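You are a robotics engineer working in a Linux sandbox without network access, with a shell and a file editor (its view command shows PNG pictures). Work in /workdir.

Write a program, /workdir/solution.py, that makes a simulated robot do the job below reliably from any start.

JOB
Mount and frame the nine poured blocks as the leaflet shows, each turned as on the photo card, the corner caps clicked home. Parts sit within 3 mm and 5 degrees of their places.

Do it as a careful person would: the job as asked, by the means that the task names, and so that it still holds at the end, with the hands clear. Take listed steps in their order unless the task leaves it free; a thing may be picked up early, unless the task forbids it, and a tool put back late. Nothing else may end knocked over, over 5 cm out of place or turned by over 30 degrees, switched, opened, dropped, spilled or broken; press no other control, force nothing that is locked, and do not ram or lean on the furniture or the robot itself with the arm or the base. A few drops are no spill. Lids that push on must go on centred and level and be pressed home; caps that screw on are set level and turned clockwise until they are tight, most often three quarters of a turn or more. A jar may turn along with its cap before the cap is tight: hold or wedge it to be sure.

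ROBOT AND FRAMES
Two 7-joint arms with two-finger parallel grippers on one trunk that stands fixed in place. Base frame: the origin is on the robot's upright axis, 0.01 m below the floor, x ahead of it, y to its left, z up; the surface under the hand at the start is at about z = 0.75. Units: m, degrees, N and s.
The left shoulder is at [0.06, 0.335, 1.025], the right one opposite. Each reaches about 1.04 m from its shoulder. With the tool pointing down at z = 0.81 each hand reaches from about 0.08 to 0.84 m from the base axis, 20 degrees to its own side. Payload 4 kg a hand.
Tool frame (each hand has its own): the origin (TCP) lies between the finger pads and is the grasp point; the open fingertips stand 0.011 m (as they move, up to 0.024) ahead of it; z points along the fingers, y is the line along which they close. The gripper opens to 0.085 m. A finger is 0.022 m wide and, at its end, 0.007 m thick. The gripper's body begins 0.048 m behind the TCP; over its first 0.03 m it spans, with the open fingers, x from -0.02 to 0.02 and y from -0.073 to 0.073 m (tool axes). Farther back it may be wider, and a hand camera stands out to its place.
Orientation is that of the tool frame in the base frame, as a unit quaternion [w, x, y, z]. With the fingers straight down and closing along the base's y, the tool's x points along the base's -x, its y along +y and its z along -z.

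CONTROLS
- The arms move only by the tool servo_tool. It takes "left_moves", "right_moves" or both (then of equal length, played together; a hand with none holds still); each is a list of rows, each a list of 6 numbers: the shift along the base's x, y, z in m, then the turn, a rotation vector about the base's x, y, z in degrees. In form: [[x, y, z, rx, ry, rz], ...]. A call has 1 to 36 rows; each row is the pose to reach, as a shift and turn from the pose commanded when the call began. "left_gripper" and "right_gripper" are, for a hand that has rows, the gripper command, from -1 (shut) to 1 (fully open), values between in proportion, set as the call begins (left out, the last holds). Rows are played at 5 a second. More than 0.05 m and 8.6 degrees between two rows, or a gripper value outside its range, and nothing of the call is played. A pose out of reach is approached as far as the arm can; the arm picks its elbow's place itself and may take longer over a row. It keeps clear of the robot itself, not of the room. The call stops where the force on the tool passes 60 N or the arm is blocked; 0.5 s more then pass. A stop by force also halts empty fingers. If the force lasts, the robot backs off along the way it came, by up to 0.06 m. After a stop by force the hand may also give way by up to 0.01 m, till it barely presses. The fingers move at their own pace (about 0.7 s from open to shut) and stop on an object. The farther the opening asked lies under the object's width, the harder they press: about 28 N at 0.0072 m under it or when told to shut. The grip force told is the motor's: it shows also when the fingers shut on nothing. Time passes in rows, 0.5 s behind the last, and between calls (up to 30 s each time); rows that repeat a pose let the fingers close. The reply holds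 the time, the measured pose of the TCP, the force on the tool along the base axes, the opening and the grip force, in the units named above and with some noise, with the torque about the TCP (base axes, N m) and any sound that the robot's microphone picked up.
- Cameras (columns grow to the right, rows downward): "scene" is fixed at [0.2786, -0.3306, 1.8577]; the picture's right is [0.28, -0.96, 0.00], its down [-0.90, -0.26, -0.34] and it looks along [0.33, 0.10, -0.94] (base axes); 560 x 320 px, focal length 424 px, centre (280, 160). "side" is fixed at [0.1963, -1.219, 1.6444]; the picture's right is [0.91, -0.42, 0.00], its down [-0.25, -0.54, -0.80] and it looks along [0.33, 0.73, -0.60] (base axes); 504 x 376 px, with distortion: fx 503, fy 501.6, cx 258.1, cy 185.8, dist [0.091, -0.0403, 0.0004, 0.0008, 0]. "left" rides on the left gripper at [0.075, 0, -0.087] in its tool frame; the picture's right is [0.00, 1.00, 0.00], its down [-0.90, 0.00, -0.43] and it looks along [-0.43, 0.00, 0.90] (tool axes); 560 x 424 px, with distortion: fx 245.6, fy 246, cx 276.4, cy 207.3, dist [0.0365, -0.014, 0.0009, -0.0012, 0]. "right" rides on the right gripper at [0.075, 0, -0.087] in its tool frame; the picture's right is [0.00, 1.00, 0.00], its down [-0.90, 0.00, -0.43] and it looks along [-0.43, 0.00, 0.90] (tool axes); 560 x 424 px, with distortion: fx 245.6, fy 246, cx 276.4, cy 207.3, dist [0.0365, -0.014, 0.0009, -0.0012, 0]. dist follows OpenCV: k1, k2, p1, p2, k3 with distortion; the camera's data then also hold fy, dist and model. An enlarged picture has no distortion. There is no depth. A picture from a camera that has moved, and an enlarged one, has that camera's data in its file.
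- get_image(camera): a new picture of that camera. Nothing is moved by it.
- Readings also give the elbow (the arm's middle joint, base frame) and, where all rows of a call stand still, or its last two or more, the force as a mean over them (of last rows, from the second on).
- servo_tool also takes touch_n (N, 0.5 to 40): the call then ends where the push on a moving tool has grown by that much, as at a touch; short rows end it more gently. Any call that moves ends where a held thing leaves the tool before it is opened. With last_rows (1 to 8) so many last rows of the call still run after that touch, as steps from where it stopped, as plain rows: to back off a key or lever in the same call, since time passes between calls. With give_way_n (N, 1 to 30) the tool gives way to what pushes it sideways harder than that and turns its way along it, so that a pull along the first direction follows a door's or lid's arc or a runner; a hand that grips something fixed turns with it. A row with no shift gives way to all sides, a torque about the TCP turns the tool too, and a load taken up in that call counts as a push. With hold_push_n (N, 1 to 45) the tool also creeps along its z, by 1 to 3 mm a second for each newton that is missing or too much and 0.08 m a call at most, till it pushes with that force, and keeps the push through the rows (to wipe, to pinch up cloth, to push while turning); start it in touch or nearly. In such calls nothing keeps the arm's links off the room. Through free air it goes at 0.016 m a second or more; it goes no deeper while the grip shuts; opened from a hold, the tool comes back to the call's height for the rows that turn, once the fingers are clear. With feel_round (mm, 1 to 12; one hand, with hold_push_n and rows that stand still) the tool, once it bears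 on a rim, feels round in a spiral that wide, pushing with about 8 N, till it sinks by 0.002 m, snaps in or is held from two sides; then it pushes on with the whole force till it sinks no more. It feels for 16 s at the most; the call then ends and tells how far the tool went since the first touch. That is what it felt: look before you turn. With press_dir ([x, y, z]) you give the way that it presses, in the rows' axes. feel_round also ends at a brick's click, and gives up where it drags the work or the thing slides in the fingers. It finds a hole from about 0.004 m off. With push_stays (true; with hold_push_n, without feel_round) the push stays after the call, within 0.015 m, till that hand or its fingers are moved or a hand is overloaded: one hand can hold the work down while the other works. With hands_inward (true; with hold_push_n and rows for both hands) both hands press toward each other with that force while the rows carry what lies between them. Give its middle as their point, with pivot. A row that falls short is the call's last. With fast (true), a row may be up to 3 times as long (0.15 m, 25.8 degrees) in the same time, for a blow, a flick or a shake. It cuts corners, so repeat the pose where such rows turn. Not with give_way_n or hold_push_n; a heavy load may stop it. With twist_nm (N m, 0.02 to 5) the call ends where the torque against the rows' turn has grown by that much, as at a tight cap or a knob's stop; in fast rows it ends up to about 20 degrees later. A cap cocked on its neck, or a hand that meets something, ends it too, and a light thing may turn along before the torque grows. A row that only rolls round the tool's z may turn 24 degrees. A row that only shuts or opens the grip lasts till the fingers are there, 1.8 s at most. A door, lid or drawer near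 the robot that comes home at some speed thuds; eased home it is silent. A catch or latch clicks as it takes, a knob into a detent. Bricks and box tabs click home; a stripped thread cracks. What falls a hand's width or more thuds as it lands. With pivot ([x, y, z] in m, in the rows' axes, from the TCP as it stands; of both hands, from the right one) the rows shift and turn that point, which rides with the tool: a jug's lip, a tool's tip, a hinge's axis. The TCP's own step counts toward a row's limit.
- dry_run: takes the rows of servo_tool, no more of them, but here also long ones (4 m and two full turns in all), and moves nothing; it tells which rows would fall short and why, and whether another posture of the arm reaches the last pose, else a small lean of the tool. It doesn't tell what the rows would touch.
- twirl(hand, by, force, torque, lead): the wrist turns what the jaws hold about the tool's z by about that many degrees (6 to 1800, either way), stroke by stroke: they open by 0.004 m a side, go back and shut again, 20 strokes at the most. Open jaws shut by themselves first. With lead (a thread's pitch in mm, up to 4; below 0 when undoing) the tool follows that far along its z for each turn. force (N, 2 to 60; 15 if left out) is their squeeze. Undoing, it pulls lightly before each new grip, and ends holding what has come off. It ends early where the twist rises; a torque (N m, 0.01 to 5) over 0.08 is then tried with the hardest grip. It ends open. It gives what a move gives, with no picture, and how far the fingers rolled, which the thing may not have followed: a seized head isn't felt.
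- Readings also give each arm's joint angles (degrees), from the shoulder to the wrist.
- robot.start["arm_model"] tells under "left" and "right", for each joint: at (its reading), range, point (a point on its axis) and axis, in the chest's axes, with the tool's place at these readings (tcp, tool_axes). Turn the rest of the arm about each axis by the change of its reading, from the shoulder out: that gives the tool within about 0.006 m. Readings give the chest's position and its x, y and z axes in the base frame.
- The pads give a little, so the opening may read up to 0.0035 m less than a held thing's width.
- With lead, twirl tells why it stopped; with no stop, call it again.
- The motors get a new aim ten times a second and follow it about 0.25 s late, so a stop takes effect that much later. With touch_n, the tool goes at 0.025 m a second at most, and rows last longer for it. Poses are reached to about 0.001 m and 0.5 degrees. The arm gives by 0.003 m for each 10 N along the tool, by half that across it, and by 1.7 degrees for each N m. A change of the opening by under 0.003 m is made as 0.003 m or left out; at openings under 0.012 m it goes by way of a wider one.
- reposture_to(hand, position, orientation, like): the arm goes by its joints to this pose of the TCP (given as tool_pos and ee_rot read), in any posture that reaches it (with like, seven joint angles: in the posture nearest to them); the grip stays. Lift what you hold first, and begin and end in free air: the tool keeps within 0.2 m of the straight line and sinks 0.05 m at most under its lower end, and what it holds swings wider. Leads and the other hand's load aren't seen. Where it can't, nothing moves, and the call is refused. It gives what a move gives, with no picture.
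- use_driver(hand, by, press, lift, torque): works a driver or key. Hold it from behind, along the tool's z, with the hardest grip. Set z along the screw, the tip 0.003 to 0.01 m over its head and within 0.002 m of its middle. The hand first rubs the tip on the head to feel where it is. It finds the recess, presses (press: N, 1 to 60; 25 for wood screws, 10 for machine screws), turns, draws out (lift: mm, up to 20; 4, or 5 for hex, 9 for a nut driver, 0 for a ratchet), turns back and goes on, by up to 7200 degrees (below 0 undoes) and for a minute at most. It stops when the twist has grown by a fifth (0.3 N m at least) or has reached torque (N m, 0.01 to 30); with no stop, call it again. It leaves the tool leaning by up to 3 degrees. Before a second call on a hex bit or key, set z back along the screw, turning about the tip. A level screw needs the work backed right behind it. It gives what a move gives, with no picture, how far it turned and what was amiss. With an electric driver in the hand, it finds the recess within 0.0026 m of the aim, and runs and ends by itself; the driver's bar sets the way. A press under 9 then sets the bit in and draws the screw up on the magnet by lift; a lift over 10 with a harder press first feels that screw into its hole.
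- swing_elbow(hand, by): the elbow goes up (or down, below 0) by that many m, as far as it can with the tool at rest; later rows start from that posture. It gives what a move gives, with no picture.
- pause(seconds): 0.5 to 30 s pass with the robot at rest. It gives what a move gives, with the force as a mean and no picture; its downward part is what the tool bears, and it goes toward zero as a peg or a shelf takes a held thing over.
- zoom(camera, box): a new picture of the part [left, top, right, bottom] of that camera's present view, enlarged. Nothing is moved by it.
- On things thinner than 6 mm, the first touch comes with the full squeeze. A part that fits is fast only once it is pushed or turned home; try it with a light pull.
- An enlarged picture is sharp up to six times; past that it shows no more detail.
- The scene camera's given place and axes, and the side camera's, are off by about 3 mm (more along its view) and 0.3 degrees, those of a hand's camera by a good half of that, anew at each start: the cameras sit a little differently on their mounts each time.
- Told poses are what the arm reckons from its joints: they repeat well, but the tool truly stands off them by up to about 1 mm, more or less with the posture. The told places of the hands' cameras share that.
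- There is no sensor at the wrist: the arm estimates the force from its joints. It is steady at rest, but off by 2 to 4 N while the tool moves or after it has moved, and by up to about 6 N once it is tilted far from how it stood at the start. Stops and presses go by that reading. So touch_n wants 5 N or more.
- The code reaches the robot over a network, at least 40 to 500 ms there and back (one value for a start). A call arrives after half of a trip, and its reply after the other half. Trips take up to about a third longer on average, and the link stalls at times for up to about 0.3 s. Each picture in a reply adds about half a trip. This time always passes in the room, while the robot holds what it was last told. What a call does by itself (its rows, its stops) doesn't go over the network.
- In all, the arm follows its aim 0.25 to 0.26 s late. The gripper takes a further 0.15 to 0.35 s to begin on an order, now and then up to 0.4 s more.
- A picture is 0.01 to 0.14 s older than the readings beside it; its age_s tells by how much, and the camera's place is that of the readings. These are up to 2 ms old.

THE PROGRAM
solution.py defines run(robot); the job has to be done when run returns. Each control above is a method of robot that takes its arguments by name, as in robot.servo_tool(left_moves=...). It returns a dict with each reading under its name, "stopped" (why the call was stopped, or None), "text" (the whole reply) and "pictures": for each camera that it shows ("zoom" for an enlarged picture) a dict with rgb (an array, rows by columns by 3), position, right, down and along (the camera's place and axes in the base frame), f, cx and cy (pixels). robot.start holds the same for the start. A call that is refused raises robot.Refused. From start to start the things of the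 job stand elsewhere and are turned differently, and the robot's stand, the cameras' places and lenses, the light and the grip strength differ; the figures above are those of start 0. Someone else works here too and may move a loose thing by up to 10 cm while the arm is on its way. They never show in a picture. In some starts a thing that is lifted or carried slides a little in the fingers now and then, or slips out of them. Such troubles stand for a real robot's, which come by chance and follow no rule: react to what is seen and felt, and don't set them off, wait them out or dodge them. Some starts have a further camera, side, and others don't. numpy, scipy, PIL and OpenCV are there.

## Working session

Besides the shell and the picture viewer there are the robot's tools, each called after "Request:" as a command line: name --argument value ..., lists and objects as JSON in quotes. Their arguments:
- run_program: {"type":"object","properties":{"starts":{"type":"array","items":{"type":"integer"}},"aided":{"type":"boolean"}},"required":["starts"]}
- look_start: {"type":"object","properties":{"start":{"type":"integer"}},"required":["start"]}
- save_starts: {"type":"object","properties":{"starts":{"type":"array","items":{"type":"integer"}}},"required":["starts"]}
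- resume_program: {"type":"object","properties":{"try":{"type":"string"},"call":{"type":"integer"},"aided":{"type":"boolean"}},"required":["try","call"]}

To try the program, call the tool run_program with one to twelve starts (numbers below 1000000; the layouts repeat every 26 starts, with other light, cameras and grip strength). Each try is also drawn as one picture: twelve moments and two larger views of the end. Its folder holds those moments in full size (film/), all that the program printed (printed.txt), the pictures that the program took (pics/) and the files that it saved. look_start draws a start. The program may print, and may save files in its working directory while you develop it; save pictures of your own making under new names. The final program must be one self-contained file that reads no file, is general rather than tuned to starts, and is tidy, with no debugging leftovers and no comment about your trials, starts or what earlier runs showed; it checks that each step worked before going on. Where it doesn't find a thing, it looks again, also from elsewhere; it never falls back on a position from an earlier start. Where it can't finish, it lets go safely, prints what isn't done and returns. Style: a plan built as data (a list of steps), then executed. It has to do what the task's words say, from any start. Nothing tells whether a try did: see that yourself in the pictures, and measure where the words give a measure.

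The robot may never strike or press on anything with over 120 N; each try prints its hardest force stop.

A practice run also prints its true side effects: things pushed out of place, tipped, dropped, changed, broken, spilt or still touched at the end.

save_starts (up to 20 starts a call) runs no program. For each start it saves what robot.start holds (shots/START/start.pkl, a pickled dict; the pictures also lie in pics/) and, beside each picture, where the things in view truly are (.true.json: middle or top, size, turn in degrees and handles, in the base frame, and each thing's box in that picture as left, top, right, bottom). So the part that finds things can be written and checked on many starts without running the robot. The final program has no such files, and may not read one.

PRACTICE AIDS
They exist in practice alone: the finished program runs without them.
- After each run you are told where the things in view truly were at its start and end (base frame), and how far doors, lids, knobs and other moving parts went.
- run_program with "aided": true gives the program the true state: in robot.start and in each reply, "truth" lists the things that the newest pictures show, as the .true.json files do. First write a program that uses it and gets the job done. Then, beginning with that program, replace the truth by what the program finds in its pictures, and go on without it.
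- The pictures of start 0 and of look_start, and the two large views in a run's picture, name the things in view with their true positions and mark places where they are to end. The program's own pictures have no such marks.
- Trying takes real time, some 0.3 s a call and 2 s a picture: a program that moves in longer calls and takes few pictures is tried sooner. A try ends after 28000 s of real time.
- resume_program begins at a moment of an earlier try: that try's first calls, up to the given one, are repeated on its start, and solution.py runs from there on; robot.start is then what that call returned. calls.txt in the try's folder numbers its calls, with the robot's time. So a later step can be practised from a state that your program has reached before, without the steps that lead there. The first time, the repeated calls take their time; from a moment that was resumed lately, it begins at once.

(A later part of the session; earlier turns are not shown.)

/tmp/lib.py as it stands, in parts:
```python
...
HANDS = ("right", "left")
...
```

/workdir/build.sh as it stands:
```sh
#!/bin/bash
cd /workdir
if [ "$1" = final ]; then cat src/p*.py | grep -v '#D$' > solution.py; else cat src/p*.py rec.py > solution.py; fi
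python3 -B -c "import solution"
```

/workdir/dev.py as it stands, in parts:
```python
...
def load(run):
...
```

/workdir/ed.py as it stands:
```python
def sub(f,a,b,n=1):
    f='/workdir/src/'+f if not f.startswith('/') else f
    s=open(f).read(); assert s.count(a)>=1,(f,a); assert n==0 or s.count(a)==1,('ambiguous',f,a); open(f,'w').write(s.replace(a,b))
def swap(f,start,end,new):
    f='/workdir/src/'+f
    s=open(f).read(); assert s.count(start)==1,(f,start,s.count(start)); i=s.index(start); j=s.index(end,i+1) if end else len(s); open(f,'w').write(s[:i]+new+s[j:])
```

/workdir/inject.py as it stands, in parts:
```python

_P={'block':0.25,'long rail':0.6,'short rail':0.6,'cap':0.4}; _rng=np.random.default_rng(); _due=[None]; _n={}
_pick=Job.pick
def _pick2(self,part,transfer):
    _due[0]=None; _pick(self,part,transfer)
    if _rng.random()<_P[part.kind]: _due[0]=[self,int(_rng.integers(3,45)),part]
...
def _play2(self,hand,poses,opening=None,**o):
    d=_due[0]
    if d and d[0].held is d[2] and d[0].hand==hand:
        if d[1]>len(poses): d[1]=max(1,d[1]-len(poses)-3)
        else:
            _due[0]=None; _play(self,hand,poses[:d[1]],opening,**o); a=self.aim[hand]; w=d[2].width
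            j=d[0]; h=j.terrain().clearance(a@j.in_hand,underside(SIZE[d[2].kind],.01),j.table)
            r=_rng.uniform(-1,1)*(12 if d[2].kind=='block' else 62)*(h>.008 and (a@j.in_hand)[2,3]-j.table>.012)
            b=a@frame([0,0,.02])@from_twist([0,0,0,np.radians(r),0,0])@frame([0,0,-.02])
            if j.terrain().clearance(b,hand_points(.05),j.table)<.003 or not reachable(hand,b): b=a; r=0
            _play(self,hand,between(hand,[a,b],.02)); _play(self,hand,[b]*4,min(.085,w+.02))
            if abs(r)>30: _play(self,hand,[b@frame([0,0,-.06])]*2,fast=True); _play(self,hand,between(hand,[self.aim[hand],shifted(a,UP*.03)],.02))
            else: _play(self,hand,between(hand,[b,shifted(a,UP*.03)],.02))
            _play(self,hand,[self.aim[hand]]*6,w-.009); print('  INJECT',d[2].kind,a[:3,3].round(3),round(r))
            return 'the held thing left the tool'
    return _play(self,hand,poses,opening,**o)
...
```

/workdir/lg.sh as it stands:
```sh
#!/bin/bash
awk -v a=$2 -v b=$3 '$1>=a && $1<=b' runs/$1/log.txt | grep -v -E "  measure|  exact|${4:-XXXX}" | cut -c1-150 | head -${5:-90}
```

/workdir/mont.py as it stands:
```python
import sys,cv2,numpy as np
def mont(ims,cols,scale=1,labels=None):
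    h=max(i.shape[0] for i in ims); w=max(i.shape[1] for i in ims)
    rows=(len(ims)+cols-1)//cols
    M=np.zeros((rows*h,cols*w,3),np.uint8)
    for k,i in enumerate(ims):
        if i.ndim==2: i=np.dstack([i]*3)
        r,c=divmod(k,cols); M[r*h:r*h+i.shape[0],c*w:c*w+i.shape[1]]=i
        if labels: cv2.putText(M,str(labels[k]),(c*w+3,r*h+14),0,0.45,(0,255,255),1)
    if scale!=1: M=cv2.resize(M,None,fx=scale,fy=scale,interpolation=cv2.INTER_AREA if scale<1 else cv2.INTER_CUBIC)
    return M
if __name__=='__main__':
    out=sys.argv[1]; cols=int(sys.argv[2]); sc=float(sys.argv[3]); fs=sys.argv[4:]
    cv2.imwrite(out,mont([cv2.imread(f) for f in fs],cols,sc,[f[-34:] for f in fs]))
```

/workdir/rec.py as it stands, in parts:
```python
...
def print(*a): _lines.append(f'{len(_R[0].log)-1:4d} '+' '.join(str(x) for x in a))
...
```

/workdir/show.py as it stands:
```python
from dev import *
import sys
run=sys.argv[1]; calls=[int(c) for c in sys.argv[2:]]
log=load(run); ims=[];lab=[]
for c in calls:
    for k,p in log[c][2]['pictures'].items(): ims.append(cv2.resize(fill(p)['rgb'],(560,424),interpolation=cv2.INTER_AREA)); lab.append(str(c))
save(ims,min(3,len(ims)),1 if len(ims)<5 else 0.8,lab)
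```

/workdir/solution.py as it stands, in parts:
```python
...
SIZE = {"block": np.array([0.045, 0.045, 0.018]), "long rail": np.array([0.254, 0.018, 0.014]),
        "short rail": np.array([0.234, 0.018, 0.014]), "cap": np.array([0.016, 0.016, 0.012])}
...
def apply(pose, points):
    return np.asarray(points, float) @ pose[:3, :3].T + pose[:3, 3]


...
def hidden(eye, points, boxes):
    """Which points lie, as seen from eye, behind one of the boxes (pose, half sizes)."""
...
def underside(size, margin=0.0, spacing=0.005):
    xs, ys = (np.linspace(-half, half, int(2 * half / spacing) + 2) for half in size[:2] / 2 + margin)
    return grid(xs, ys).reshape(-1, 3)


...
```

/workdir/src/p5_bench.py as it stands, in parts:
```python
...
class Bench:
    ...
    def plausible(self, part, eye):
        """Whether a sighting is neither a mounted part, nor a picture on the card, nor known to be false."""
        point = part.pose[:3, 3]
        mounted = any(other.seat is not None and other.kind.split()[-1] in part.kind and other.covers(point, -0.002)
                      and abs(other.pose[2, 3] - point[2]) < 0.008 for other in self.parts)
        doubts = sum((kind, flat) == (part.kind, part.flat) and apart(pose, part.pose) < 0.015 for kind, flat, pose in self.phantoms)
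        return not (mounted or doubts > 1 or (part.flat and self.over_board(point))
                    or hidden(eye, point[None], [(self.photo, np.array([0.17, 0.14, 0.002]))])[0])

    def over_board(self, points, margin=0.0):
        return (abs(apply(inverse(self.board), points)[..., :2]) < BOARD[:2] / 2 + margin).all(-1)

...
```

Request:
run_program --starts '[107,110,120,121,122,124,128,129]' --aided true

```text
start 107: the program ran to its end; ended at 1238 s after 587 calls; force stops 0; side effects: none; picture: runs/023_start107/film.png
truly, at the start (base frame, m): backing board middle [0.632, -0.131, 0.753], turned -92.0 degrees; purple poured block middle [0.672, -0.43, 0.744], turned 111.0 degrees; pink poured block middle [0.639, -0.564, 0.744], turned -82.0 degrees; red poured block middle [0.381, -0.247, 0.744], turned -57.0 degrees; blue poured block middle [0.716, -0.521, 0.744], turned 8.0 degrees; white poured block middle [0.555, -0.542, 0.744], turned -4.0 degrees; orange poured block middle [0.616, -0.325, 0.744], turned -170.0 degrees; teal poured block middle [0.485, -0.491, 0.744], turned -61.0 degrees; green poured block middle [0.695, -0.338, 0.744], turned 21.0 degrees; yellow poured block middle [0.49, -0.368, 0.744], turned -75.0 degrees; long frame rail middle [0.669, 0.035, 0.742], turned -12.0 degrees; short frame rail middle [0.532, 0.297, 0.742], turned 11.0 degrees; long frame rail middle [0.688, 0.116, 0.742], turned 180.0 degrees; short frame rail middle [0.609, 0.204, 0.742], turned -6.0 degrees; corner cap middle [0.407, 0.048, 0.741], turned -99.0 degrees; corner cap middle [0.401, -0.089, 0.741], turned 126.0 degrees
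truly, at the end (base frame, m): backing board middle [0.632, -0.132, 0.753], turned -92.0 degrees; purple poured block middle [0.685, -0.071, 0.755], turned -92.0 degrees; pink poured block middle [0.683, -0.133, 0.755], turned -92.0 degrees; red poured block middle [0.681, -0.196, 0.755], turned -92.0 degrees; blue poured block middle [0.622, -0.07, 0.755], turned -92.0 degrees; white poured block middle [0.621, -0.131, 0.755], turned -92.0 degrees; orange poured block middle [0.619, -0.192, 0.755], turned -92.0 degrees; teal poured block middle [0.561, -0.067, 0.755], turned -92.0 degrees; green poured block middle [0.558, -0.128, 0.755], turned -92.0 degrees; yellow poured block middle [0.557, -0.191, 0.755], turned -92.0 degrees; long frame rail middle [0.625, -0.023, 0.757], turned 178.0 degrees; short frame rail middle [0.502, -0.127, 0.757], turned -92.0 degrees; long frame rail middle [0.616, -0.239, 0.757], turned -2.0 degrees; short frame rail middle [0.739, -0.135, 0.757], turned 88.0 degrees; corner cap middle [0.734, -0.243, 0.77], turned -136.0 degrees; corner cap middle [0.742, -0.028, 0.77], turned -164.0 degrees
 228 bottom right block: it slipped out of the fingers
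 263 left rail: it slipped out of the fingers
 290 left rail: it slipped out of the fingers
 587 The picture is mounted and framed.

start 110: the program ran to its end; ended at 1134 s after 540 calls; force stops 0; side effects: none; picture: runs/023_start110/film.png
truly, at the start (base frame, m): backing board middle [0.603, 0.035, 0.763], turned -86.0 degrees; purple poured block middle [0.55, -0.386, 0.754], turned 18.0 degrees; pink poured block middle [0.656, -0.29, 0.754], turned -37.0 degrees; red poured block middle [0.485, -0.172, 0.754], turned -31.0 degrees; blue poured block middle [0.748, -0.334, 0.754], turned -156.0 degrees; white poured block middle [0.432, -0.274, 0.754], turned -134.0 degrees; orange poured block middle [0.697, -0.17, 0.754], turned -86.0 degrees; teal poured block middle [0.781, -0.217, 0.754], turned -32.0 degrees; green poured block middle [0.643, -0.435, 0.754], turned 15.0 degrees; yellow poured block middle [0.623, -0.192, 0.754], turned -26.0 degrees; long frame rail middle [0.634, 0.201, 0.752], turned 3.0 degrees; short frame rail middle [0.675, 0.247, 0.752], turned 3.0 degrees; long frame rail middle [0.644, 0.311, 0.752], turned 5.0 degrees; short frame rail middle [0.775, 0.395, 0.752], turned 0.0 degrees; corner cap middle [0.629, 0.482, 0.751], turned 88.0 degrees; corner cap middle [0.835, 0.328, 0.751], turned -161.0 degrees
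truly, at the end (base frame, m): backing board middle [0.603, 0.035, 0.763], turned -86.0 degrees; purple poured block middle [0.65, 0.101, 0.765], turned -86.0 degrees; pink poured block middle [0.654, 0.038, 0.765], turned -86.0 degrees; red poured block middle [0.659, -0.023, 0.765], turned -86.0 degrees; blue poured block middle [0.588, 0.096, 0.765], turned -87.0 degrees; white poured block middle [0.592, 0.034, 0.765], turned -86.0 degrees; orange poured block middle [0.596, -0.027, 0.765], turned -86.0 degrees; teal poured block middle [0.526, 0.092, 0.765], turned -86.0 degrees; green poured block middle [0.53, 0.03, 0.765], turned -86.0 degrees; yellow poured block middle [0.535, -0.032, 0.765], turned -86.0 degrees; long frame rail middle [0.584, 0.142, 0.767], turned 4.0 degrees; short frame rail middle [0.71, 0.042, 0.767], turned -86.0 degrees; long frame rail middle [0.6, -0.074, 0.767], turned 4.0 degrees; short frame rail middle [0.474, 0.026, 0.767], turned -86.0 degrees; corner cap middle [0.482, -0.082, 0.78], turned -44.0 degrees; knurled nut middle [0.554, 0.571, 0.753], turned -89.0 degrees
  86 top left block: it slipped out of the fingers
  92 top left block: it isn't where it was
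  96 top left block: it isn't where it was
 186 middle middle block: it slipped out of the fingers
 254 bottom middle block: it slipped out of the fingers
 302 left rail: it slipped out of the fingers
 509 bottom right cap: it slipped out of the fingers
 540 The picture is mounted and framed.

start 120: the program ran to its end; ended at 1096 s after 513 calls; force stops 0; side effects: none; picture: runs/023_start120/film.png
truly, at the start (base frame, m): backing board middle [0.7, 0.116, 0.752], turned -80.0 degrees; purple poured block middle [0.756, -0.337, 0.743], turned -103.0 degrees; pink poured block middle [0.756, -0.251, 0.743], turned 85.0 degrees; red poured block middle [0.548, -0.062, 0.743], turned 106.0 degrees; blue poured block middle [0.682, -0.081, 0.743], turned 106.0 degrees; white poured block middle [0.592, -0.129, 0.743], turned -159.0 degrees; orange poured block middle [0.649, -0.264, 0.743], turned -166.0 degrees; teal poured block middle [0.844, -0.02, 0.743], turned -76.0 degrees; green poured block middle [0.913, -0.147, 0.743], turned -143.0 degrees; yellow poured block middle [0.759, -0.073, 0.743], turned 134.0 degrees; long frame rail middle [0.626, 0.258, 0.741], turned 10.0 degrees; short frame rail middle [0.687, 0.319, 0.741], turned 12.0 degrees; long frame rail middle [0.713, 0.388, 0.741], turned 10.0 degrees; short frame rail middle [0.728, 0.46, 0.741], turned 6.0 degrees; corner cap middle [0.457, 0.319, 0.74], turned 89.0 degrees; corner cap middle [0.733, 0.52, 0.74], turned 156.0 degrees
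truly, at the end (base frame, m): backing board middle [0.7, 0.116, 0.752], turned -80.0 degrees; purple poured block middle [0.739, 0.187, 0.754], turned -80.0 degrees; pink poured block middle [0.749, 0.125, 0.754], turned -80.0 degrees; red poured block middle [0.761, 0.064, 0.754], turned -80.0 degrees; blue poured block middle [0.678, 0.174, 0.754], turned -80.0 degrees; white poured block middle [0.689, 0.115, 0.754], turned -80.0 degrees; orange poured block middle [0.699, 0.054, 0.754], turned -80.0 degrees; teal poured block middle [0.616, 0.164, 0.754], turned -80.0 degrees; green poured block middle [0.628, 0.104, 0.754], turned -80.0 degrees; yellow poured block middle [0.639, 0.042, 0.754], turned -80.0 degrees; long frame rail middle [0.67, 0.22, 0.756], turned 10.0 degrees; short frame rail middle [0.805, 0.135, 0.756], turned -80.0 degrees; long frame rail middle [0.708, 0.007, 0.756], turned 10.0 degrees; short frame rail middle [0.573, 0.094, 0.756], turned -80.0 degrees; corner cap middle [0.786, 0.241, 0.769], turned -2.0 degrees; corner cap middle [0.591, -0.013, 0.769], turned 100.0 degrees
 125 top middle block: it slipped out of the fingers
 513 The picture is mounted and framed.

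start 121: the program ran to its end; ended at 944 s after 475 calls; force stops 0; side effects: none; picture: runs/023_start121/film.png
truly, at the start (base frame, m): backing board middle [0.626, -0.141, 0.756], turned -91.0 degrees; purple poured block middle [0.751, -0.368, 0.747], turned 180.0 degrees; pink poured block middle [0.712, -0.59, 0.747], turned -124.0 degrees; red poured block middle [0.484, -0.518, 0.747], turned -14.0 degrees; blue poured block middle [0.707, -0.503, 0.747], turned -113.0 degrees; white poured block middle [0.57, -0.553, 0.747], turned 109.0 degrees; orange poured block middle [0.434, -0.279, 0.747], turned 157.0 degrees; teal poured block middle [0.504, -0.363, 0.747], turned 58.0 degrees; green poured block middle [0.608, -0.313, 0.747], turned -179.0 degrees; yellow poured block middle [0.549, -0.448, 0.747], turned -84.0 degrees; long frame rail middle [0.534, 0.036, 0.745], turned -1.0 degrees; short frame rail middle [0.602, 0.076, 0.745], turned -2.0 degrees; long frame rail middle [0.599, 0.117, 0.745], turned -1.0 degrees; short frame rail middle [0.646, 0.179, 0.745], turned -7.0 degrees; corner cap middle [0.431, 0.279, 0.744], turned 159.0 degrees; corner cap middle [0.48, 0.165, 0.744], turned -152.0 degrees
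truly, at the end (base frame, m): backing board middle [0.627, -0.141, 0.756], turned -91.0 degrees; purple poured block middle [0.679, -0.079, 0.758], turned -91.0 degrees; pink poured block middle [0.678, -0.142, 0.758], turned -91.0 degrees; red poured block middle [0.676, -0.205, 0.758], turned -91.0 degrees; blue poured block middle [0.616, -0.079, 0.758], turned -91.0 degrees; white poured block middle [0.615, -0.14, 0.758], turned -91.0 degrees; orange poured block middle [0.614, -0.202, 0.758], turned -91.0 degrees; teal poured block middle [0.555, -0.077, 0.758], turned -91.0 degrees; green poured block middle [0.554, -0.139, 0.758], turned -91.0 degrees; yellow poured block middle [0.552, -0.201, 0.758], turned -92.0 degrees; long frame rail middle [0.618, -0.033, 0.76], turned -1.0 degrees; short frame rail middle [0.734, -0.143, 0.76], turned 89.0 degrees; long frame rail middle [0.613, -0.249, 0.76], turned -1.0 degrees; short frame rail middle [0.497, -0.138, 0.76], turned -91.0 degrees; corner cap middle [0.731, -0.251, 0.773], turned 117.0 degrees; corner cap middle [0.735, -0.035, 0.773], turned -170.0 degrees
  80 top left block: it isn't where it was
 475 The picture is mounted and framed.

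start 122: the program ran to its end; ended at 1151 s after 512 calls; force stops 0; side effects: none; picture: runs/023_start122/film.png
truly, at the start (base frame, m): backing board middle [0.639, -0.125, 0.75], turned -92.0 degrees; purple poured block middle [0.616, -0.384, 0.741], turned 4.0 degrees; pink poured block middle [0.443, -0.298, 0.741], turned -72.0 degrees; red poured block middle [0.53, -0.436, 0.741], turned -39.0 degrees; blue poured block middle [0.575, -0.303, 0.741], turned -149.0 degrees; white poured block middle [0.373, -0.41, 0.741], turned -38.0 degrees; orange poured block middle [0.717, -0.53, 0.741], turned 76.0 degrees; teal poured block middle [0.45, -0.548, 0.741], turned 179.0 degrees; green poured block middle [0.717, -0.317, 0.741], turned 173.0 degrees; yellow poured block middle [0.579, -0.525, 0.741], turned -28.0 degrees; long frame rail middle [0.607, 0.047, 0.739], turned 1.0 degrees; short frame rail middle [0.637, 0.09, 0.739], turned 0.0 degrees; long frame rail middle [0.688, 0.303, 0.739], turned -172.0 degrees; short frame rail middle [0.614, 0.165, 0.739], turned 9.0 degrees; corner cap middle [0.659, 0.244, 0.738], turned 37.0 degrees; corner cap middle [0.798, 0.168, 0.738], turned -65.0 degrees
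truly, at the end (base frame, m): backing board middle [0.639, -0.125, 0.75], turned -92.0 degrees; purple poured block middle [0.692, -0.065, 0.752], turned -92.0 degrees; pink poured block middle [0.69, -0.127, 0.752], turned -92.0 degrees; red poured block middle [0.688, -0.189, 0.752], turned -92.0 degrees; blue poured block middle [0.63, -0.063, 0.752], turned -92.0 degrees; white poured block middle [0.629, -0.125, 0.752], turned -92.0 degrees; orange poured block middle [0.626, -0.186, 0.752], turned -92.0 degrees; teal poured block middle [0.569, -0.06, 0.752], turned -92.0 degrees; green poured block middle [0.566, -0.122, 0.752], turned -92.0 degrees; yellow poured block middle [0.564, -0.185, 0.752], turned -93.0 degrees; long frame rail middle [0.632, -0.016, 0.754], turned -2.0 degrees; short frame rail middle [0.746, -0.128, 0.754], turned 88.0 degrees; long frame rail middle [0.624, -0.233, 0.754], turned 178.0 degrees; short frame rail middle [0.509, -0.12, 0.754], turned -92.0 degrees; corner cap middle [0.506, -0.228, 0.768], turned -7.0 degrees; corner cap middle [0.75, -0.021, 0.768], turned -92.0 degrees
 512 The picture is mounted and framed.

start 124: the program ran to its end; ended at 1054 s after 510 calls; force stops 0; side effects: none; picture: runs/023_start124/film.png
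truly, at the start (base frame, m): backing board middle [0.66, 0.064, 0.756], turned -82.0 degrees; purple poured block middle [0.721, -0.36, 0.747], turned -142.0 degrees; pink poured block middle [0.802, -0.336, 0.747], turned -113.0 degrees; red poured block middle [0.362, -0.042, 0.747], turned -140.0 degrees; blue poured block middle [0.635, -0.336, 0.747], turned 105.0 degrees; white poured block middle [0.529, -0.374, 0.747], turned 86.0 degrees; orange poured block middle [0.767, -0.189, 0.747], turned 122.0 degrees; teal poured block middle [0.585, -0.156, 0.747], turned -83.0 degrees; green poured block middle [0.674, -0.214, 0.747], turned 39.0 degrees; yellow poured block middle [0.582, -0.258, 0.747], turned -154.0 degrees; long frame rail middle [0.588, 0.219, 0.745], turned -173.0 degrees; short frame rail middle [0.601, 0.299, 0.745], turned 6.0 degrees; long frame rail middle [0.621, 0.34, 0.745], turned 4.0 degrees; short frame rail middle [0.601, 0.406, 0.745], turned 15.0 degrees; corner cap middle [0.461, 0.247, 0.744], turned 74.0 degrees; corner cap middle [0.843, 0.481, 0.744], turned -7.0 degrees
truly, at the end (base frame, m): backing board middle [0.66, 0.064, 0.756], turned -82.0 degrees; purple poured block middle [0.702, 0.134, 0.758], turned -82.0 degrees; pink poured block middle [0.71, 0.072, 0.758], turned -82.0 degrees; red poured block middle [0.719, 0.01, 0.758], turned -82.0 degrees; blue poured block middle [0.64, 0.124, 0.758], turned -82.0 degrees; white poured block middle [0.648, 0.063, 0.758], turned -82.0 degrees; orange poured block middle [0.657, 0.002, 0.758], turned -82.0 degrees; teal poured block middle [0.579, 0.116, 0.758], turned -82.0 degrees; green poured block middle [0.587, 0.054, 0.758], turned -82.0 degrees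; yellow poured block middle [0.596, -0.006, 0.758], turned -82.0 degrees; long frame rail middle [0.634, 0.17, 0.76], turned -172.0 degrees; short frame rail middle [0.766, 0.079, 0.76], turned 98.0 degrees; long frame rail middle [0.664, -0.044, 0.76], turned 8.0 degrees; short frame rail middle [0.531, 0.046, 0.76], turned -82.0 degrees; corner cap middle [0.751, 0.186, 0.773], turned 7.0 degrees; corner cap middle [0.547, -0.061, 0.773], turned -24.0 degrees
 141 middle left block: it slipped out of the fingers
 215 bottom left block: it slipped out of the fingers
 421 top right cap: it slipped out of the fingers
 510 The picture is mounted and framed.

start 128: the program ran to its end; ended at 1126 s after 513 calls; force stops 0; side effects: none; picture: runs/023_start128/film.png
truly, at the start (base frame, m): backing board middle [0.615, -0.108, 0.767], turned -96.0 degrees; purple poured block middle [0.375, -0.192, 0.758], turned -16.0 degrees; pink poured block middle [0.33, -0.383, 0.758], turned -172.0 degrees; red poured block middle [0.498, -0.338, 0.758], turned -100.0 degrees; blue poured block middle [0.682, -0.415, 0.758], turned -24.0 degrees; white poured block middle [0.586, -0.419, 0.758], turned 18.0 degrees; orange poured block middle [0.682, -0.317, 0.758], turned -149.0 degrees; teal poured block middle [0.475, -0.423, 0.758], turned 18.0 degrees; green poured block middle [0.685, -0.55, 0.758], turned -97.0 degrees; yellow poured block middle [0.598, -0.56, 0.758], turned 163.0 degrees; long frame rail middle [0.58, 0.069, 0.756], turned -1.0 degrees; short frame rail middle [0.5, 0.146, 0.756], turned -6.0 degrees; long frame rail middle [0.606, 0.29, 0.756], turned 10.0 degrees; short frame rail middle [0.557, 0.202, 0.756],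 turned 2.0 degrees; corner cap middle [0.706, 0.16, 0.755], turned 7.0 degrees; corner cap middle [0.409, -0.037, 0.755], turned -36.0 degrees
truly, at the end (base frame, m): backing board middle [0.616, -0.108, 0.767], turned -96.0 degrees; purple poured block middle [0.672, -0.051, 0.769], turned -96.0 degrees; pink poured block middle [0.666, -0.112, 0.769], turned -96.0 degrees; red poured block middle [0.66, -0.174, 0.769], turned -96.0 degrees; blue poured block middle [0.611, -0.045, 0.769], turned -96.0 degrees; white poured block middle [0.605, -0.106, 0.769], turned -96.0 degrees; orange poured block middle [0.598, -0.168, 0.769], turned -95.0 degrees; teal poured block middle [0.549, -0.038, 0.769], turned -96.0 degrees; green poured block middle [0.543, -0.101, 0.769], turned -96.0 degrees; yellow poured block middle [0.537, -0.161, 0.769], turned -96.0 degrees; long frame rail middle [0.614, 0.001, 0.771], turned -6.0 degrees; short frame rail middle [0.721, -0.118, 0.771], turned 85.0 degrees; long frame rail middle [0.594, -0.214, 0.771], turned 174.0 degrees; short frame rail middle [0.486, -0.095, 0.771], turned -96.0 degrees; corner cap middle [0.497, 0.013, 0.785], turned -18.0 degrees; corner cap middle [0.732, -0.011, 0.785], turned -67.0 degrees
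 100 top middle block: it isn't where it was
 215 bottom middle block: it slipped out of the fingers
 314 top rail: it slipped out of the fingers
 513 The picture is mounted and framed.

start 129: the program ran to its end; ended at 971 s after 468 calls; force stops 0; side effects: none; picture: runs/023_start129/film.png
truly, at the start (base frame, m): backing board middle [0.653, -0.132, 0.764], turned -102.0 degrees; purple poured block middle [0.611, -0.473, 0.755], turned 85.0 degrees; pink poured block middle [0.73, -0.547, 0.755], turned -5.0 degrees; red poured block middle [0.62, -0.581, 0.755], turned -104.0 degrees; blue poured block middle [0.678, -0.409, 0.755], turned 48.0 degrees; white poured block middle [0.457, -0.422, 0.755], turned 150.0 degrees; orange poured block middle [0.651, -0.327, 0.755], turned -119.0 degrees; teal poured block middle [0.423, -0.203, 0.755], turned 135.0 degrees; green poured block middle [0.772, -0.336, 0.755], turned 72.0 degrees; yellow poured block middle [0.503, -0.54, 0.755], turned -142.0 degrees; long frame rail middle [0.694, 0.028, 0.753], turned -7.0 degrees; short frame rail middle [0.702, 0.069, 0.753], turned -9.0 degrees; long frame rail middle [0.738, 0.29, 0.753], turned 5.0 degrees; short frame rail middle [0.749, 0.137, 0.753], turned -23.0 degrees; corner cap middle [0.453, 0.034, 0.752], turned -18.0 degrees; corner cap middle [0.552, 0.171, 0.752], turned 142.0 degrees
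truly, at the end (base frame, m): backing board middle [0.653, -0.133, 0.764], turned -102.0 degrees; purple poured block middle [0.716, -0.082, 0.766], turned -102.0 degrees; pink poured block middle [0.703, -0.143, 0.766], turned -102.0 degrees; red poured block middle [0.69, -0.204, 0.766], turned -102.0 degrees; blue poured block middle [0.655, -0.069, 0.766], turned -102.0 degrees; white poured block middle [0.643, -0.13, 0.766], turned -102.0 degrees; orange poured block middle [0.629, -0.19, 0.766], turned -102.0 degrees; teal poured block middle [0.595, -0.056, 0.766], turned -102.0 degrees; green poured block middle [0.582, -0.116, 0.766], turned -102.0 degrees; yellow poured block middle [0.568, -0.178, 0.766], turned -102.0 degrees; long frame rail middle [0.665, -0.025, 0.768], turned -12.0 degrees; short frame rail middle [0.758, -0.155, 0.768], turned 78.0 degrees; long frame rail middle [0.62, -0.236, 0.768], turned -12.0 degrees; short frame rail middle [0.526, -0.105, 0.768], turned -102.0 degrees; corner cap middle [0.78, -0.049, 0.781], turned -93.0 degrees; corner cap middle [0.735, -0.26, 0.781], turned 96.0 degrees
 468 The picture is mounted and framed.
```

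```bash
cd /workdir && cat moved.py | head -20; cat > chk.py <<'E'
from dev import *
for run in sys.argv[1:]:
    L=pickle.load(open(run+'/rec.pkl','rb')); first={}; worst={}
    for i,(n,k,o) in enumerate(L):
        if isinstance(o,str): continue
        for t in o.get('truth') or []:
            if any(w in t['name'] for w in('block','rail','corner cap','backing')) or 'centre' not in t: continue
            first.setdefault(t['name'],set()).add(tuple(np.round(t['centre'],2)))
    print(run[5:],{k:len(v) for k,v in first.items() if len(v)>1}, 'heard',[(i,o['heard']) for i,(n,k,o) in enumerate(L) if not isinstance(o,str) and o.get('heard')],
      'maxF',max(np.linalg.norm(o[h+'_wrist_force']) for n,k,o in L if not isinstance(o,str) and 'left_wrist_force' in o for h in HANDS).round())
E
python3 chk.py runs/023_*; ./lg.sh 023_start110 80 104 'align' 30; ./lg.sh 023_start121 76 86; ./lg.sh 023_start128 96 106; python3 show.py runs/023_start110 90 92 94 96
```

```text
from dev import *
for run in sys.argv[1:]:
    log=pickle.load(open(run+'/rec.pkl','rb')); last={}; st=None
    for c,(n,a,o) in enumerate(log):
        if isinstance(o,str): continue
        if 'left_tool_pos' in o: st=o
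        seen={}
        for t in o.get('truth') or []:
            k=t['name']
            if 'rail' in k or 'cap' in k: continue
            p=np.array(t['centre'])
            if k in last and np.linalg.norm(p-last[k][1])>.01:
                near=min(np.linalg.norm(np.array(x[2][h+'_tool_pos'])-last[k][1]) for x in log[last[k][0]:c+1] if not isinstance(x[2],str) and 'left_tool_pos' in x[2] for h in HANDS) if c>last[k][0]+1 else 0
                if near>.045: print(run[-3:],k,last[k][0],c,last[k][1],p,round(near,2))
            last[k]=(c,p)
023_start107 {} heard [(500, 'snap'), (528, 'snap'), (556, 'snap'), (585, 'snap')] maxF 27.0
023_start110 {} heard [(441, 'snap'), (471, 'snap'), (500, 'snap'), (538, 'snap')] maxF 30.0
023_start120 {} heard [(425, 'snap'), (456, 'snap'), (485, 'snap'), (511, 'snap')] maxF 25.0
023_start121 {} heard [(385, 'snap'), (414, 'snap'), (444, 'snap'), (473, 'snap')] maxF 31.0
023_start122 {} heard [(421, 'snap'), (455, 'snap'), (482, 'snap'), (510, 'snap')] maxF 36.0
023_start124 {} heard [(411, 'snap'), (453, 'snap'), (480, 'snap'), (508, 'snap')] maxF 23.0
023_start128 {} heard [(426, 'snap'), (453, 'snap'), (482, 'snap'), (511, 'snap')] maxF 25.0
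023_start129 {} heard [(372, 'snap'), (406, 'snap'), (437, 'snap'), (466, 'snap')] maxF 29.0
  80    confirm 0 1.0 142 [ 0.2  0.8 -0.3 -1.2 -0.3 -0.4]
  83    grip 0.0448 25.4 [-0.1  0.1  0.2  1.   3.9 -6.3]
  85    !! {'stopped': 'stopped in row 17 (right hand): the held thing left the tool; the commanded pose is now the measured one'}
  86 top left block: it slipped out of the fingers
  86 top left block 271.1
  89   route 8.2 left [   0.6     -0.106    0.773 -116.291   29.763   -0.144] 0.05 stop
  92    confirm 0 0.53 64 [-0.1  1.7 -0.  -0.2  0.1 23.5]
  92 top left block: it isn't where it was
  92 top left block 293.3
  94   route 10.6 left [   0.602   -0.104    0.772 -119.836   44.864   -0.097] 0.05 stop
  96    confirm 0 0.42 50 [ 0.1  2.7  0.   0.1 -0.  90.8]
  96 top left block: it isn't where it was
  96 top left block 306.7
 104    askew [(0.93, 0, [0.598, -0.105, 0.01], 26), (0.93, 0, [0.598, -0.105, 0.01], 26), (0.93, 0, [0.598, -0.105, 0.01], 26)]
 104   route 1.1 left [  0.59   -0.115   0.781 -28.069  13.866  26.396] 0.061 seat
  77 bring the board within reach 243.3
  77 top left block 243.3
  77   route 0.6 right [ 0.749 -0.368  0.767  0.457 14.982 -0.003] 0.061 seat
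  80    confirm 0 0.09 13 [-0.  -8.   0.   0.   0.  12.9]
  80 top left block: it isn't where it was
  80 top left block 256.7
  84   route 0.1 right [ 0.691 -0.35   0.766 -2.737  0.016  0.01 ] 0.061 seat
  86    confirm 0 0.89 127 [-0.3 -0.3 -0.8  1.3 -0.7  1.3]
  98    sits 0.92 101 [ 1.   0.3 -1.1  0.3 -2.  -1.7]
  98 top middle block 300.7
  98   route 0.2 right [  0.33   -0.383   0.779   7.428 -10.035  -0.229] 0.061 seat
 100    confirm 0 0.06 9 [ 0.2  0.1  0.  -0.   0.  -0.8]
 100 top middle block: it isn't where it was
 100 top middle block 306.3
 102   route 0.3 right [  0.312  -0.306   0.779   7.068 -10.008   0.156] 0.061 seat
 104    confirm 0 0.99 141 [ 0.3 -0.1 -0.1  1.5 -1.  -3.9]
```

View /tmp/m.png

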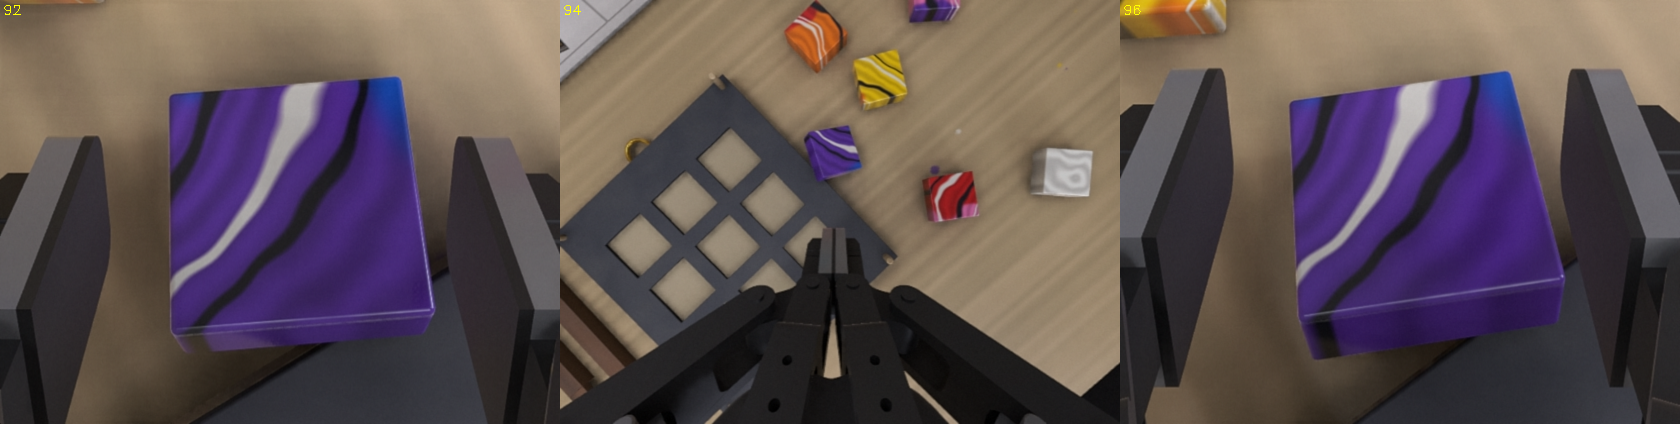

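```bash
cd /workdir && python3 - <<'E'
from ed import *
sub('p5_bench.py','''        return not (mounted or doubts > 1 or (part.flat and self.over_board(point))
                    or hidden(eye, point[None], [(self.photo, np.array([0.17, 0.14, 0.002]))])[0])''','''        in_board = part.flat and self.over_board(apply(part.pose, underside(SIZE[part.kind], -0.002))).any()
        on_card = hidden(eye, point[None], [(self.photo, np.array([0.17, 0.14, 0.002]))])[0]
        return not (mounted or doubts > 1 or in_board or on_card)''')
sub('/workdir/inject.py',"_P={'block':0.25,'long rail':0.6,'short rail':0.6,'cap':0.4}; _rng=np.random.default_rng();","_P={'block':0.35,'long rail':0.5,'short rail':0.5,'cap':0.45}; _rng=None;")
sub('/workdir/inject.py',"    _due[0]=None; _pick(","    global _rng\n    _rng=_rng or np.random.default_rng(int(self.rig.robot.start['left_tool_pos'][0]*1e4))\n    _due[0]=None; _pick(")
sub('/workdir/inject.py',"(12 if d[2].kind=='block' else 62)","12")
E
./build.sh; cat inject.py >> solution.py
```

```text
(no output)
```

Request:
run_program --starts '[131,138,146,152,142]' --aided true

```text
start 131: the program ran to its end; ended at 2088 s after 953 calls; force stops 0; side effects: none; picture: runs/024_start131/film.png
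truly, at the start (base frame, m): backing board middle [0.55, -0.131, 0.759], turned -93.0 degrees; purple poured block middle [0.555, -0.443, 0.75], turned -97.0 degrees; pink poured block middle [0.626, -0.511, 0.75], turned -177.0 degrees; red poured block middle [0.489, -0.318, 0.75], turned 74.0 degrees; blue poured block middle [0.645, -0.398, 0.75], turned -171.0 degrees; white poured block middle [0.354, -0.447, 0.75], turned 173.0 degrees; orange poured block middle [0.591, -0.317, 0.75], turned -118.0 degrees; teal poured block middle [0.607, -0.584, 0.75], turned -75.0 degrees; green poured block middle [0.733, -0.321, 0.75], turned 159.0 degrees; yellow poured block middle [0.497, -0.549, 0.75], turned -146.0 degrees; long frame rail middle [0.53, 0.049, 0.748], turned -170.0 degrees; short frame rail middle [0.547, 0.139, 0.748], turned -173.0 degrees; long frame rail middle [0.484, 0.32, 0.748], turned 168.0 degrees; short frame rail middle [0.615, 0.212, 0.748], turned -11.0 degrees; corner cap middle [0.305, 0.077, 0.747], turned -98.0 degrees; corner cap middle [0.756, 0.059, 0.747], turned -101.0 degrees
truly, at the end (base frame, m): backing board middle [0.55, -0.132, 0.759], turned -93.0 degrees; purple poured block middle [0.604, -0.073, 0.761], turned -93.0 degrees; pink poured block middle [0.601, -0.135, 0.761], turned -93.0 degrees; red poured block middle [0.598, -0.196, 0.761], turned -93.0 degrees; blue poured block middle [0.541, -0.07, 0.761], turned -93.0 degrees; white poured block middle [0.539, -0.131, 0.761], turned -93.0 degrees; orange poured block middle [0.535, -0.192, 0.761], turned -93.0 degrees; teal poured block middle [0.48, -0.066, 0.761], turned -93.0 degrees; green poured block middle [0.477, -0.128, 0.761], turned -93.0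 degrees; yellow poured block middle [0.474, -0.191, 0.761], turned -93.0 degrees; long frame rail middle [0.544, -0.023, 0.763], turned 177.0 degrees; short frame rail middle [0.657, -0.137, 0.763], turned -93.0 degrees; long frame rail middle [0.534, -0.239, 0.763], turned -3.0 degrees; short frame rail middle [0.42, -0.125, 0.763], turned -93.0 degrees; corner cap middle [0.651, -0.245, 0.777], turned -147.0 degrees; corner cap middle [0.662, -0.029, 0.777], turned -134.0 degrees
left block: it slipped out of the fingers
 338 bottom middle block: it slipped out of the fingers
 357 bottom middle block: it slipped out of the fingers
 419 left rail: it slipped out of the fingers
 450 left rail: it slipped out of the fingers
 478 left rail: it slipped out of the fingers
 509 left rail: it slipped out of the fingers
 537 left rail: it slipped out of the fingers
 551 left rail: the fingers met something
 599 right rail: it slipped out of the fingers
 622 right rail: it slipped out of the fingers
 650 right rail: it slipped out of the fingers
 696 top rail: it slipped out of the fingers
 712 top rail: it slipped out of the fingers
 789 top left cap: it slipped out of the fingers
 905 bottom right cap: it slipped out of the fingers
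 910 bottom right cap: it lies another way round
 922 bottom right cap: it slipped out of the fingers
 953 The picture is mounted and framed.

start 138: the program ran to its end; ended at 1036 s after 460 calls; force stops 0; side effects: none; picture: runs/024_start138/film.png
truly, at the start (base frame, m): backing board middle [0.663, -0.098, 0.748], turned -91.0 degrees; purple poured block middle [0.575, -0.383, 0.739], turned 1.0 degrees; pink poured block middle [0.537, -0.307, 0.739], turned -3.0 degrees; red poured block middle [0.372, -0.308, 0.739], turned -15.0 degrees; blue poured block middle [0.732, -0.323, 0.739], turned -39.0 degrees; white poured block middle [0.616, -0.303, 0.739], turned -138.0 degrees; orange poured block middle [0.469, -0.344, 0.739], turned 167.0 degrees; teal poured block middle [0.715, -0.475, 0.739], turned -121.0 degrees; green poured block middle [0.432, -0.472, 0.739], turned 61.0 degrees; yellow poured block middle [0.402, -0.088, 0.739], turned -178.0 degrees; long frame rail middle [0.592, 0.089, 0.737], turned -7.0 degrees; short frame rail middle [0.659, 0.125, 0.737], turned -4.0 degrees; long frame rail middle [0.786, 0.373, 0.737], turned 43.0 degrees; short frame rail middle [0.782, 0.212, 0.737], turned -167.0 degrees; corner cap middle [0.597, 0.179, 0.736], turned -160.0 degrees; corner cap middle [0.454, 0.254, 0.736], turned -99.0 degrees
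truly, at the end (base frame, m): backing board middle [0.663, -0.098, 0.748], turned -91.0 degrees; purple poured block middle [0.714, -0.037, 0.75], turned -91.0 degrees; pink poured block middle [0.713, -0.099, 0.75], turned -91.0 degrees; red poured block middle [0.713, -0.161, 0.75], turned -91.0 degrees; blue poured block middle [0.652, -0.035, 0.75], turned -90.0 degrees; white poured block middle [0.652, -0.098, 0.75], turned -91.0 degrees; orange poured block middle [0.651, -0.159, 0.75], turned -91.0 degrees; teal poured block middle [0.59, -0.034, 0.75], turned -91.0 degrees; green poured block middle [0.59, -0.097, 0.75], turned -91.0 degrees; yellow poured block middle [0.589, -0.159, 0.75], turned -91.0 degrees; long frame rail middle [0.641, -0.067, 0.762], turned -1.0 degrees; short frame rail middle [0.659, 0.125, 0.737], turned -4.0 degrees; long frame rail middle [0.653, 0.011, 0.752], turned -1.0 degrees; short frame rail middle [0.782, 0.212, 0.737], turned -167.0 degrees; corner cap middle [0.597, 0.179, 0.736], turned -160.0 degrees; corner cap middle [0.454, 0.254, 0.736], turned -99.0 degrees
 183 middle right block: it slipped out of the fingers
 232 bottom middle block: it slipped out of the fingers
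 247 bottom middle block: it slipped out of the fingers
 307 left rail: it slipped out of the fingers
 393 right rail: it slipped out of the fingers
 460 GAVE UP: here

start 146: the program ran to its end; ended at 905 s after 302 calls; force stops 0; side effects: none; picture: runs/024_start146/film.png
truly, at the start (base frame, m): backing board middle [0.7, 0.116, 0.765], turned -80.0 degrees; purple poured block middle [0.756, -0.337, 0.756], turned -103.0 degrees; pink poured block middle [0.757, -0.251, 0.756], turned 85.0 degrees; red poured block middle [0.548, -0.062, 0.756], turned 106.0 degrees; blue poured block middle [0.682, -0.081, 0.756], turned 106.0 degrees; white poured block middle [0.592, -0.129, 0.756], turned -158.0 degrees; orange poured block middle [0.649, -0.263, 0.756], turned -166.0 degrees; teal poured block middle [0.844, -0.019, 0.756], turned -76.0 degrees; green poured block middle [0.913, -0.146, 0.756], turned -143.0 degrees; yellow poured block middle [0.759, -0.073, 0.756], turned 134.0 degrees; long frame rail middle [0.626, 0.258, 0.754], turned 10.0 degrees; short frame rail middle [0.687, 0.32, 0.754], turned 12.0 degrees; long frame rail middle [0.713, 0.388, 0.754], turned 10.0 degrees; short frame rail middle [0.728, 0.46, 0.754], turned 6.0 degrees; corner cap middle [0.457, 0.319, 0.753], turned 89.0 degrees; corner cap middle [0.733, 0.52, 0.753], turned 156.0 degrees
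truly, at the end (base frame, m): backing board middle [0.7, 0.116, 0.765], turned -80.0 degrees; purple poured block middle [0.739, 0.187, 0.767], turned -80.0 degrees; pink poured block middle [0.749, 0.125, 0.767], turned -80.0 degrees; red poured block middle [0.761, 0.064, 0.767], turned -80.0 degrees; blue poured block middle [0.681, -0.029, 0.77], turned 162.0 degrees; white poured block middle [0.592, -0.129, 0.756], turned -158.0 degrees; orange poured block middle [0.649, -0.263, 0.756], turned -166.0 degrees; teal poured block middle [0.844, -0.019, 0.756], turned -76.0 degrees; green poured block middle [0.913, -0.146, 0.756], turned -143.0 degrees; yellow poured block middle [0.759, -0.073, 0.756], turned 134.0 degrees; long frame rail middle [0.626, 0.258, 0.754], turned 10.0 degrees; short frame rail middle [0.687, 0.32, 0.754], turned 12.0 degrees; long frame rail middle [0.713, 0.388, 0.754], turned 10.0 degrees; short frame rail middle [0.728, 0.46, 0.754], turned 6.0 degrees; corner cap middle [0.457, 0.319, 0.753], turned 89.0 degrees; corner cap middle [0.733, 0.52, 0.753], turned 156.0 degrees
 178 middle left block: it slipped out of the fingers
 207 middle left block: it isn't where it was
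 239 middle left block: it isn't where it was
 302 GAVE UP: here

start 152: the program ran to its end; ended at 1310 s after 564 calls; force stops 0; side effects: art side1 is still touched; picture: runs/024_start152/film.png
truly, at the start (base frame, m): backing board middle [0.667, -0.189, 0.755], turned -99.0 degrees; purple poured block middle [0.553, -0.642, 0.746], turned -103.0 degrees; pink poured block middle [0.495, -0.45, 0.746], turned -24.0 degrees; red poured block middle [0.426, -0.319, 0.746], turned -142.0 degrees; blue poured block middle [0.733, -0.519, 0.746], turned 42.0 degrees; white poured block middle [0.682, -0.622, 0.746], turned 133.0 degrees; orange poured block middle [0.582, -0.399, 0.746], turned 13.0 degrees; teal poured block middle [0.603, -0.501, 0.746], turned 16.0 degrees; green poured block middle [0.722, -0.384, 0.746], turned 14.0 degrees; yellow poured block middle [0.512, -0.556, 0.746], turned 127.0 degrees; long frame rail middle [0.706, -0.015, 0.744], turned -10.0 degrees; short frame rail middle [0.861, 0.236, 0.744], turned 8.0 degrees; long frame rail middle [0.829, 0.057, 0.744], turned -10.0 degrees; short frame rail middle [0.446, 0.092, 0.744], turned 20.0 degrees; corner cap middle [0.51, -0.034, 0.743], turned 39.0 degrees; corner cap middle [0.908, 0.132, 0.743], turned 176.0 degrees
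truly, at the end (base frame, m): backing board middle [0.666, -0.189, 0.755], turned -99.0 degrees; purple poured block middle [0.727, -0.136, 0.757], turned -99.0 degrees; pink poured block middle [0.717, -0.197, 0.757], turned -99.0 degrees; red poured block middle [0.707, -0.259, 0.757], turned -99.0 degrees; blue poured block middle [0.664, -0.127, 0.757], turned -99.0 degrees; white poured block middle [0.655, -0.187, 0.757], turned -99.0 degrees; orange poured block middle [0.646, -0.249, 0.757], turned -99.0 degrees; teal poured block middle [0.604, -0.116, 0.757], turned -99.0 degrees; green poured block middle [0.594, -0.178, 0.757], turned -99.0 degrees; yellow poured block middle [0.585, -0.239, 0.757], turned -99.0 degrees; long frame rail middle [0.672, -0.081, 0.759], turned -9.0 degrees; short frame rail middle [0.861, 0.236, 0.744], turned 8.0 degrees; long frame rail middle [0.386, 0.579, 1.056], turned -160.0 degrees; short frame rail middle [0.446, 0.092, 0.744], turned 20.0 degrees; corner cap middle [0.51, -0.034, 0.743], turned 39.0 degrees; corner cap middle [0.908, 0.132, 0.743], turned 176.0 degrees
pproached as far as the arm can
 557 right rail: the arm was stopped on its way: left hand out of reach, approached as far as the arm can
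 558 right rail: the arm was stopped on its way: left hand out of reach, approached as far as the arm can
 559 right rail: the arm was stopped on its way: left hand out of reach, approached as far as the arm can
 560 right rail: the arm was stopped on its way: left hand out of reach, approached as far as the arm can
 561 right rail: the arm was stopped on its way: left hand out of reach, approached as far as the arm can
 562 right rail: the arm was stopped on its way: left hand out of reach, approached as far as the arm can
 563 while clearing the hands: the arm was stopped on its way: left hand out of reach, approached as far as the arm can
 564 Not done: right rail; top rail; bottom rail; top left cap; top right cap; bottom left cap; bottom right cap

start 142: the program ran to its end; ended at 1551 s after 784 calls; force stops 0; side effects: none; picture: runs/024_start142/film.png
truly, at the start (base frame, m): backing board middle [0.652, 0.009, 0.759], turned -96.0 degrees; purple poured block middle [0.715, -0.34, 0.75], turned -64.0 degrees; pink poured block middle [0.642, -0.404, 0.75], turned 91.0 degrees; red poured block middle [0.776, -0.176, 0.75], turned 21.0 degrees; blue poured block middle [0.686, -0.238, 0.75], turned -175.0 degrees; white poured block middle [0.568, -0.314, 0.75], turned -70.0 degrees; orange poured block middle [0.666, -0.174, 0.75], turned 178.0 degrees; teal poured block middle [0.59, -0.209, 0.75], turned -110.0 degrees; green poured block middle [0.376, -0.05, 0.75], turned 148.0 degrees; yellow poured block middle [0.453, -0.361, 0.75], turned -32.0 degrees; long frame rail middle [0.638, 0.171, 0.748], turned 3.0 degrees; short frame rail middle [0.739, 0.369, 0.748], turned 3.0 degrees; long frame rail middle [0.656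, 0.283, 0.748], turned 1.0 degrees; short frame rail middle [0.459, 0.411, 0.748], turned 84.0 degrees; corner cap middle [0.687, 0.469, 0.747], turned 22.0 degrees; corner cap middle [0.556, 0.405, 0.747], turned -86.0 degrees
truly, at the end (base frame, m): backing board middle [0.652, 0.009, 0.759], turned -96.0 degrees; purple poured block middle [0.709, 0.066, 0.761], turned -96.0 degrees; pink poured block middle [0.702, 0.004, 0.761], turned -96.0 degrees; red poured block middle [0.696, -0.057, 0.761], turned -96.0 degrees; blue poured block middle [0.647, 0.071, 0.761], turned -96.0 degrees; white poured block middle [0.641, 0.011, 0.761], turned -96.0 degrees; orange poured block middle [0.634, -0.051, 0.761], turned -96.0 degrees; teal poured block middle [0.586, 0.079, 0.761], turned -96.0 degrees; green poured block middle [0.579, 0.017, 0.761], turned -96.0 degrees; yellow poured block middle [0.573, -0.045, 0.761], turned -96.0 degrees; long frame rail middle [0.629, -0.098, 0.763], turned -6.0 degrees; short frame rail middle [0.522, 0.023, 0.763], turned -96.0 degrees; long frame rail middle [0.652, 0.118, 0.763], turned -6.0 degrees; short frame rail middle [0.758, -0.002, 0.763], turned 84.0 degrees; corner cap middle [0.512, -0.085, 0.776], turned -37.0 degrees; corner cap middle [0.534, 0.13, 0.776], turned -99.0 degrees
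 125 top right block: it slipped out of the fingers
 140 top right block: it slipped out of the fingers
 166 top right block: it slipped out of the fingers
 249 middle right block: it slipped out of the fingers
 295 bottom left block: it slipped out of the fingers
 329 bottom middle block: it slipped out of the fingers
 361 bottom right block: it slipped out of the fingers
 380 bottom right block: it slipped out of the fingers
 401 bottom right block: it slipped out of the fingers
 547 bottom rail: it slipped out of the fingers
 656 bottom left cap: it slipped out of the fingers
 661 bottom left cap: it lies another way round
 684 bottom left cap: it lies another way round
 700 bottom left cap: it lies another way round
 708 bottom left cap: it slipped out of the fingers
 751 bottom right cap: it slipped out of the fingers
 784 The picture is mounted and framed.
```

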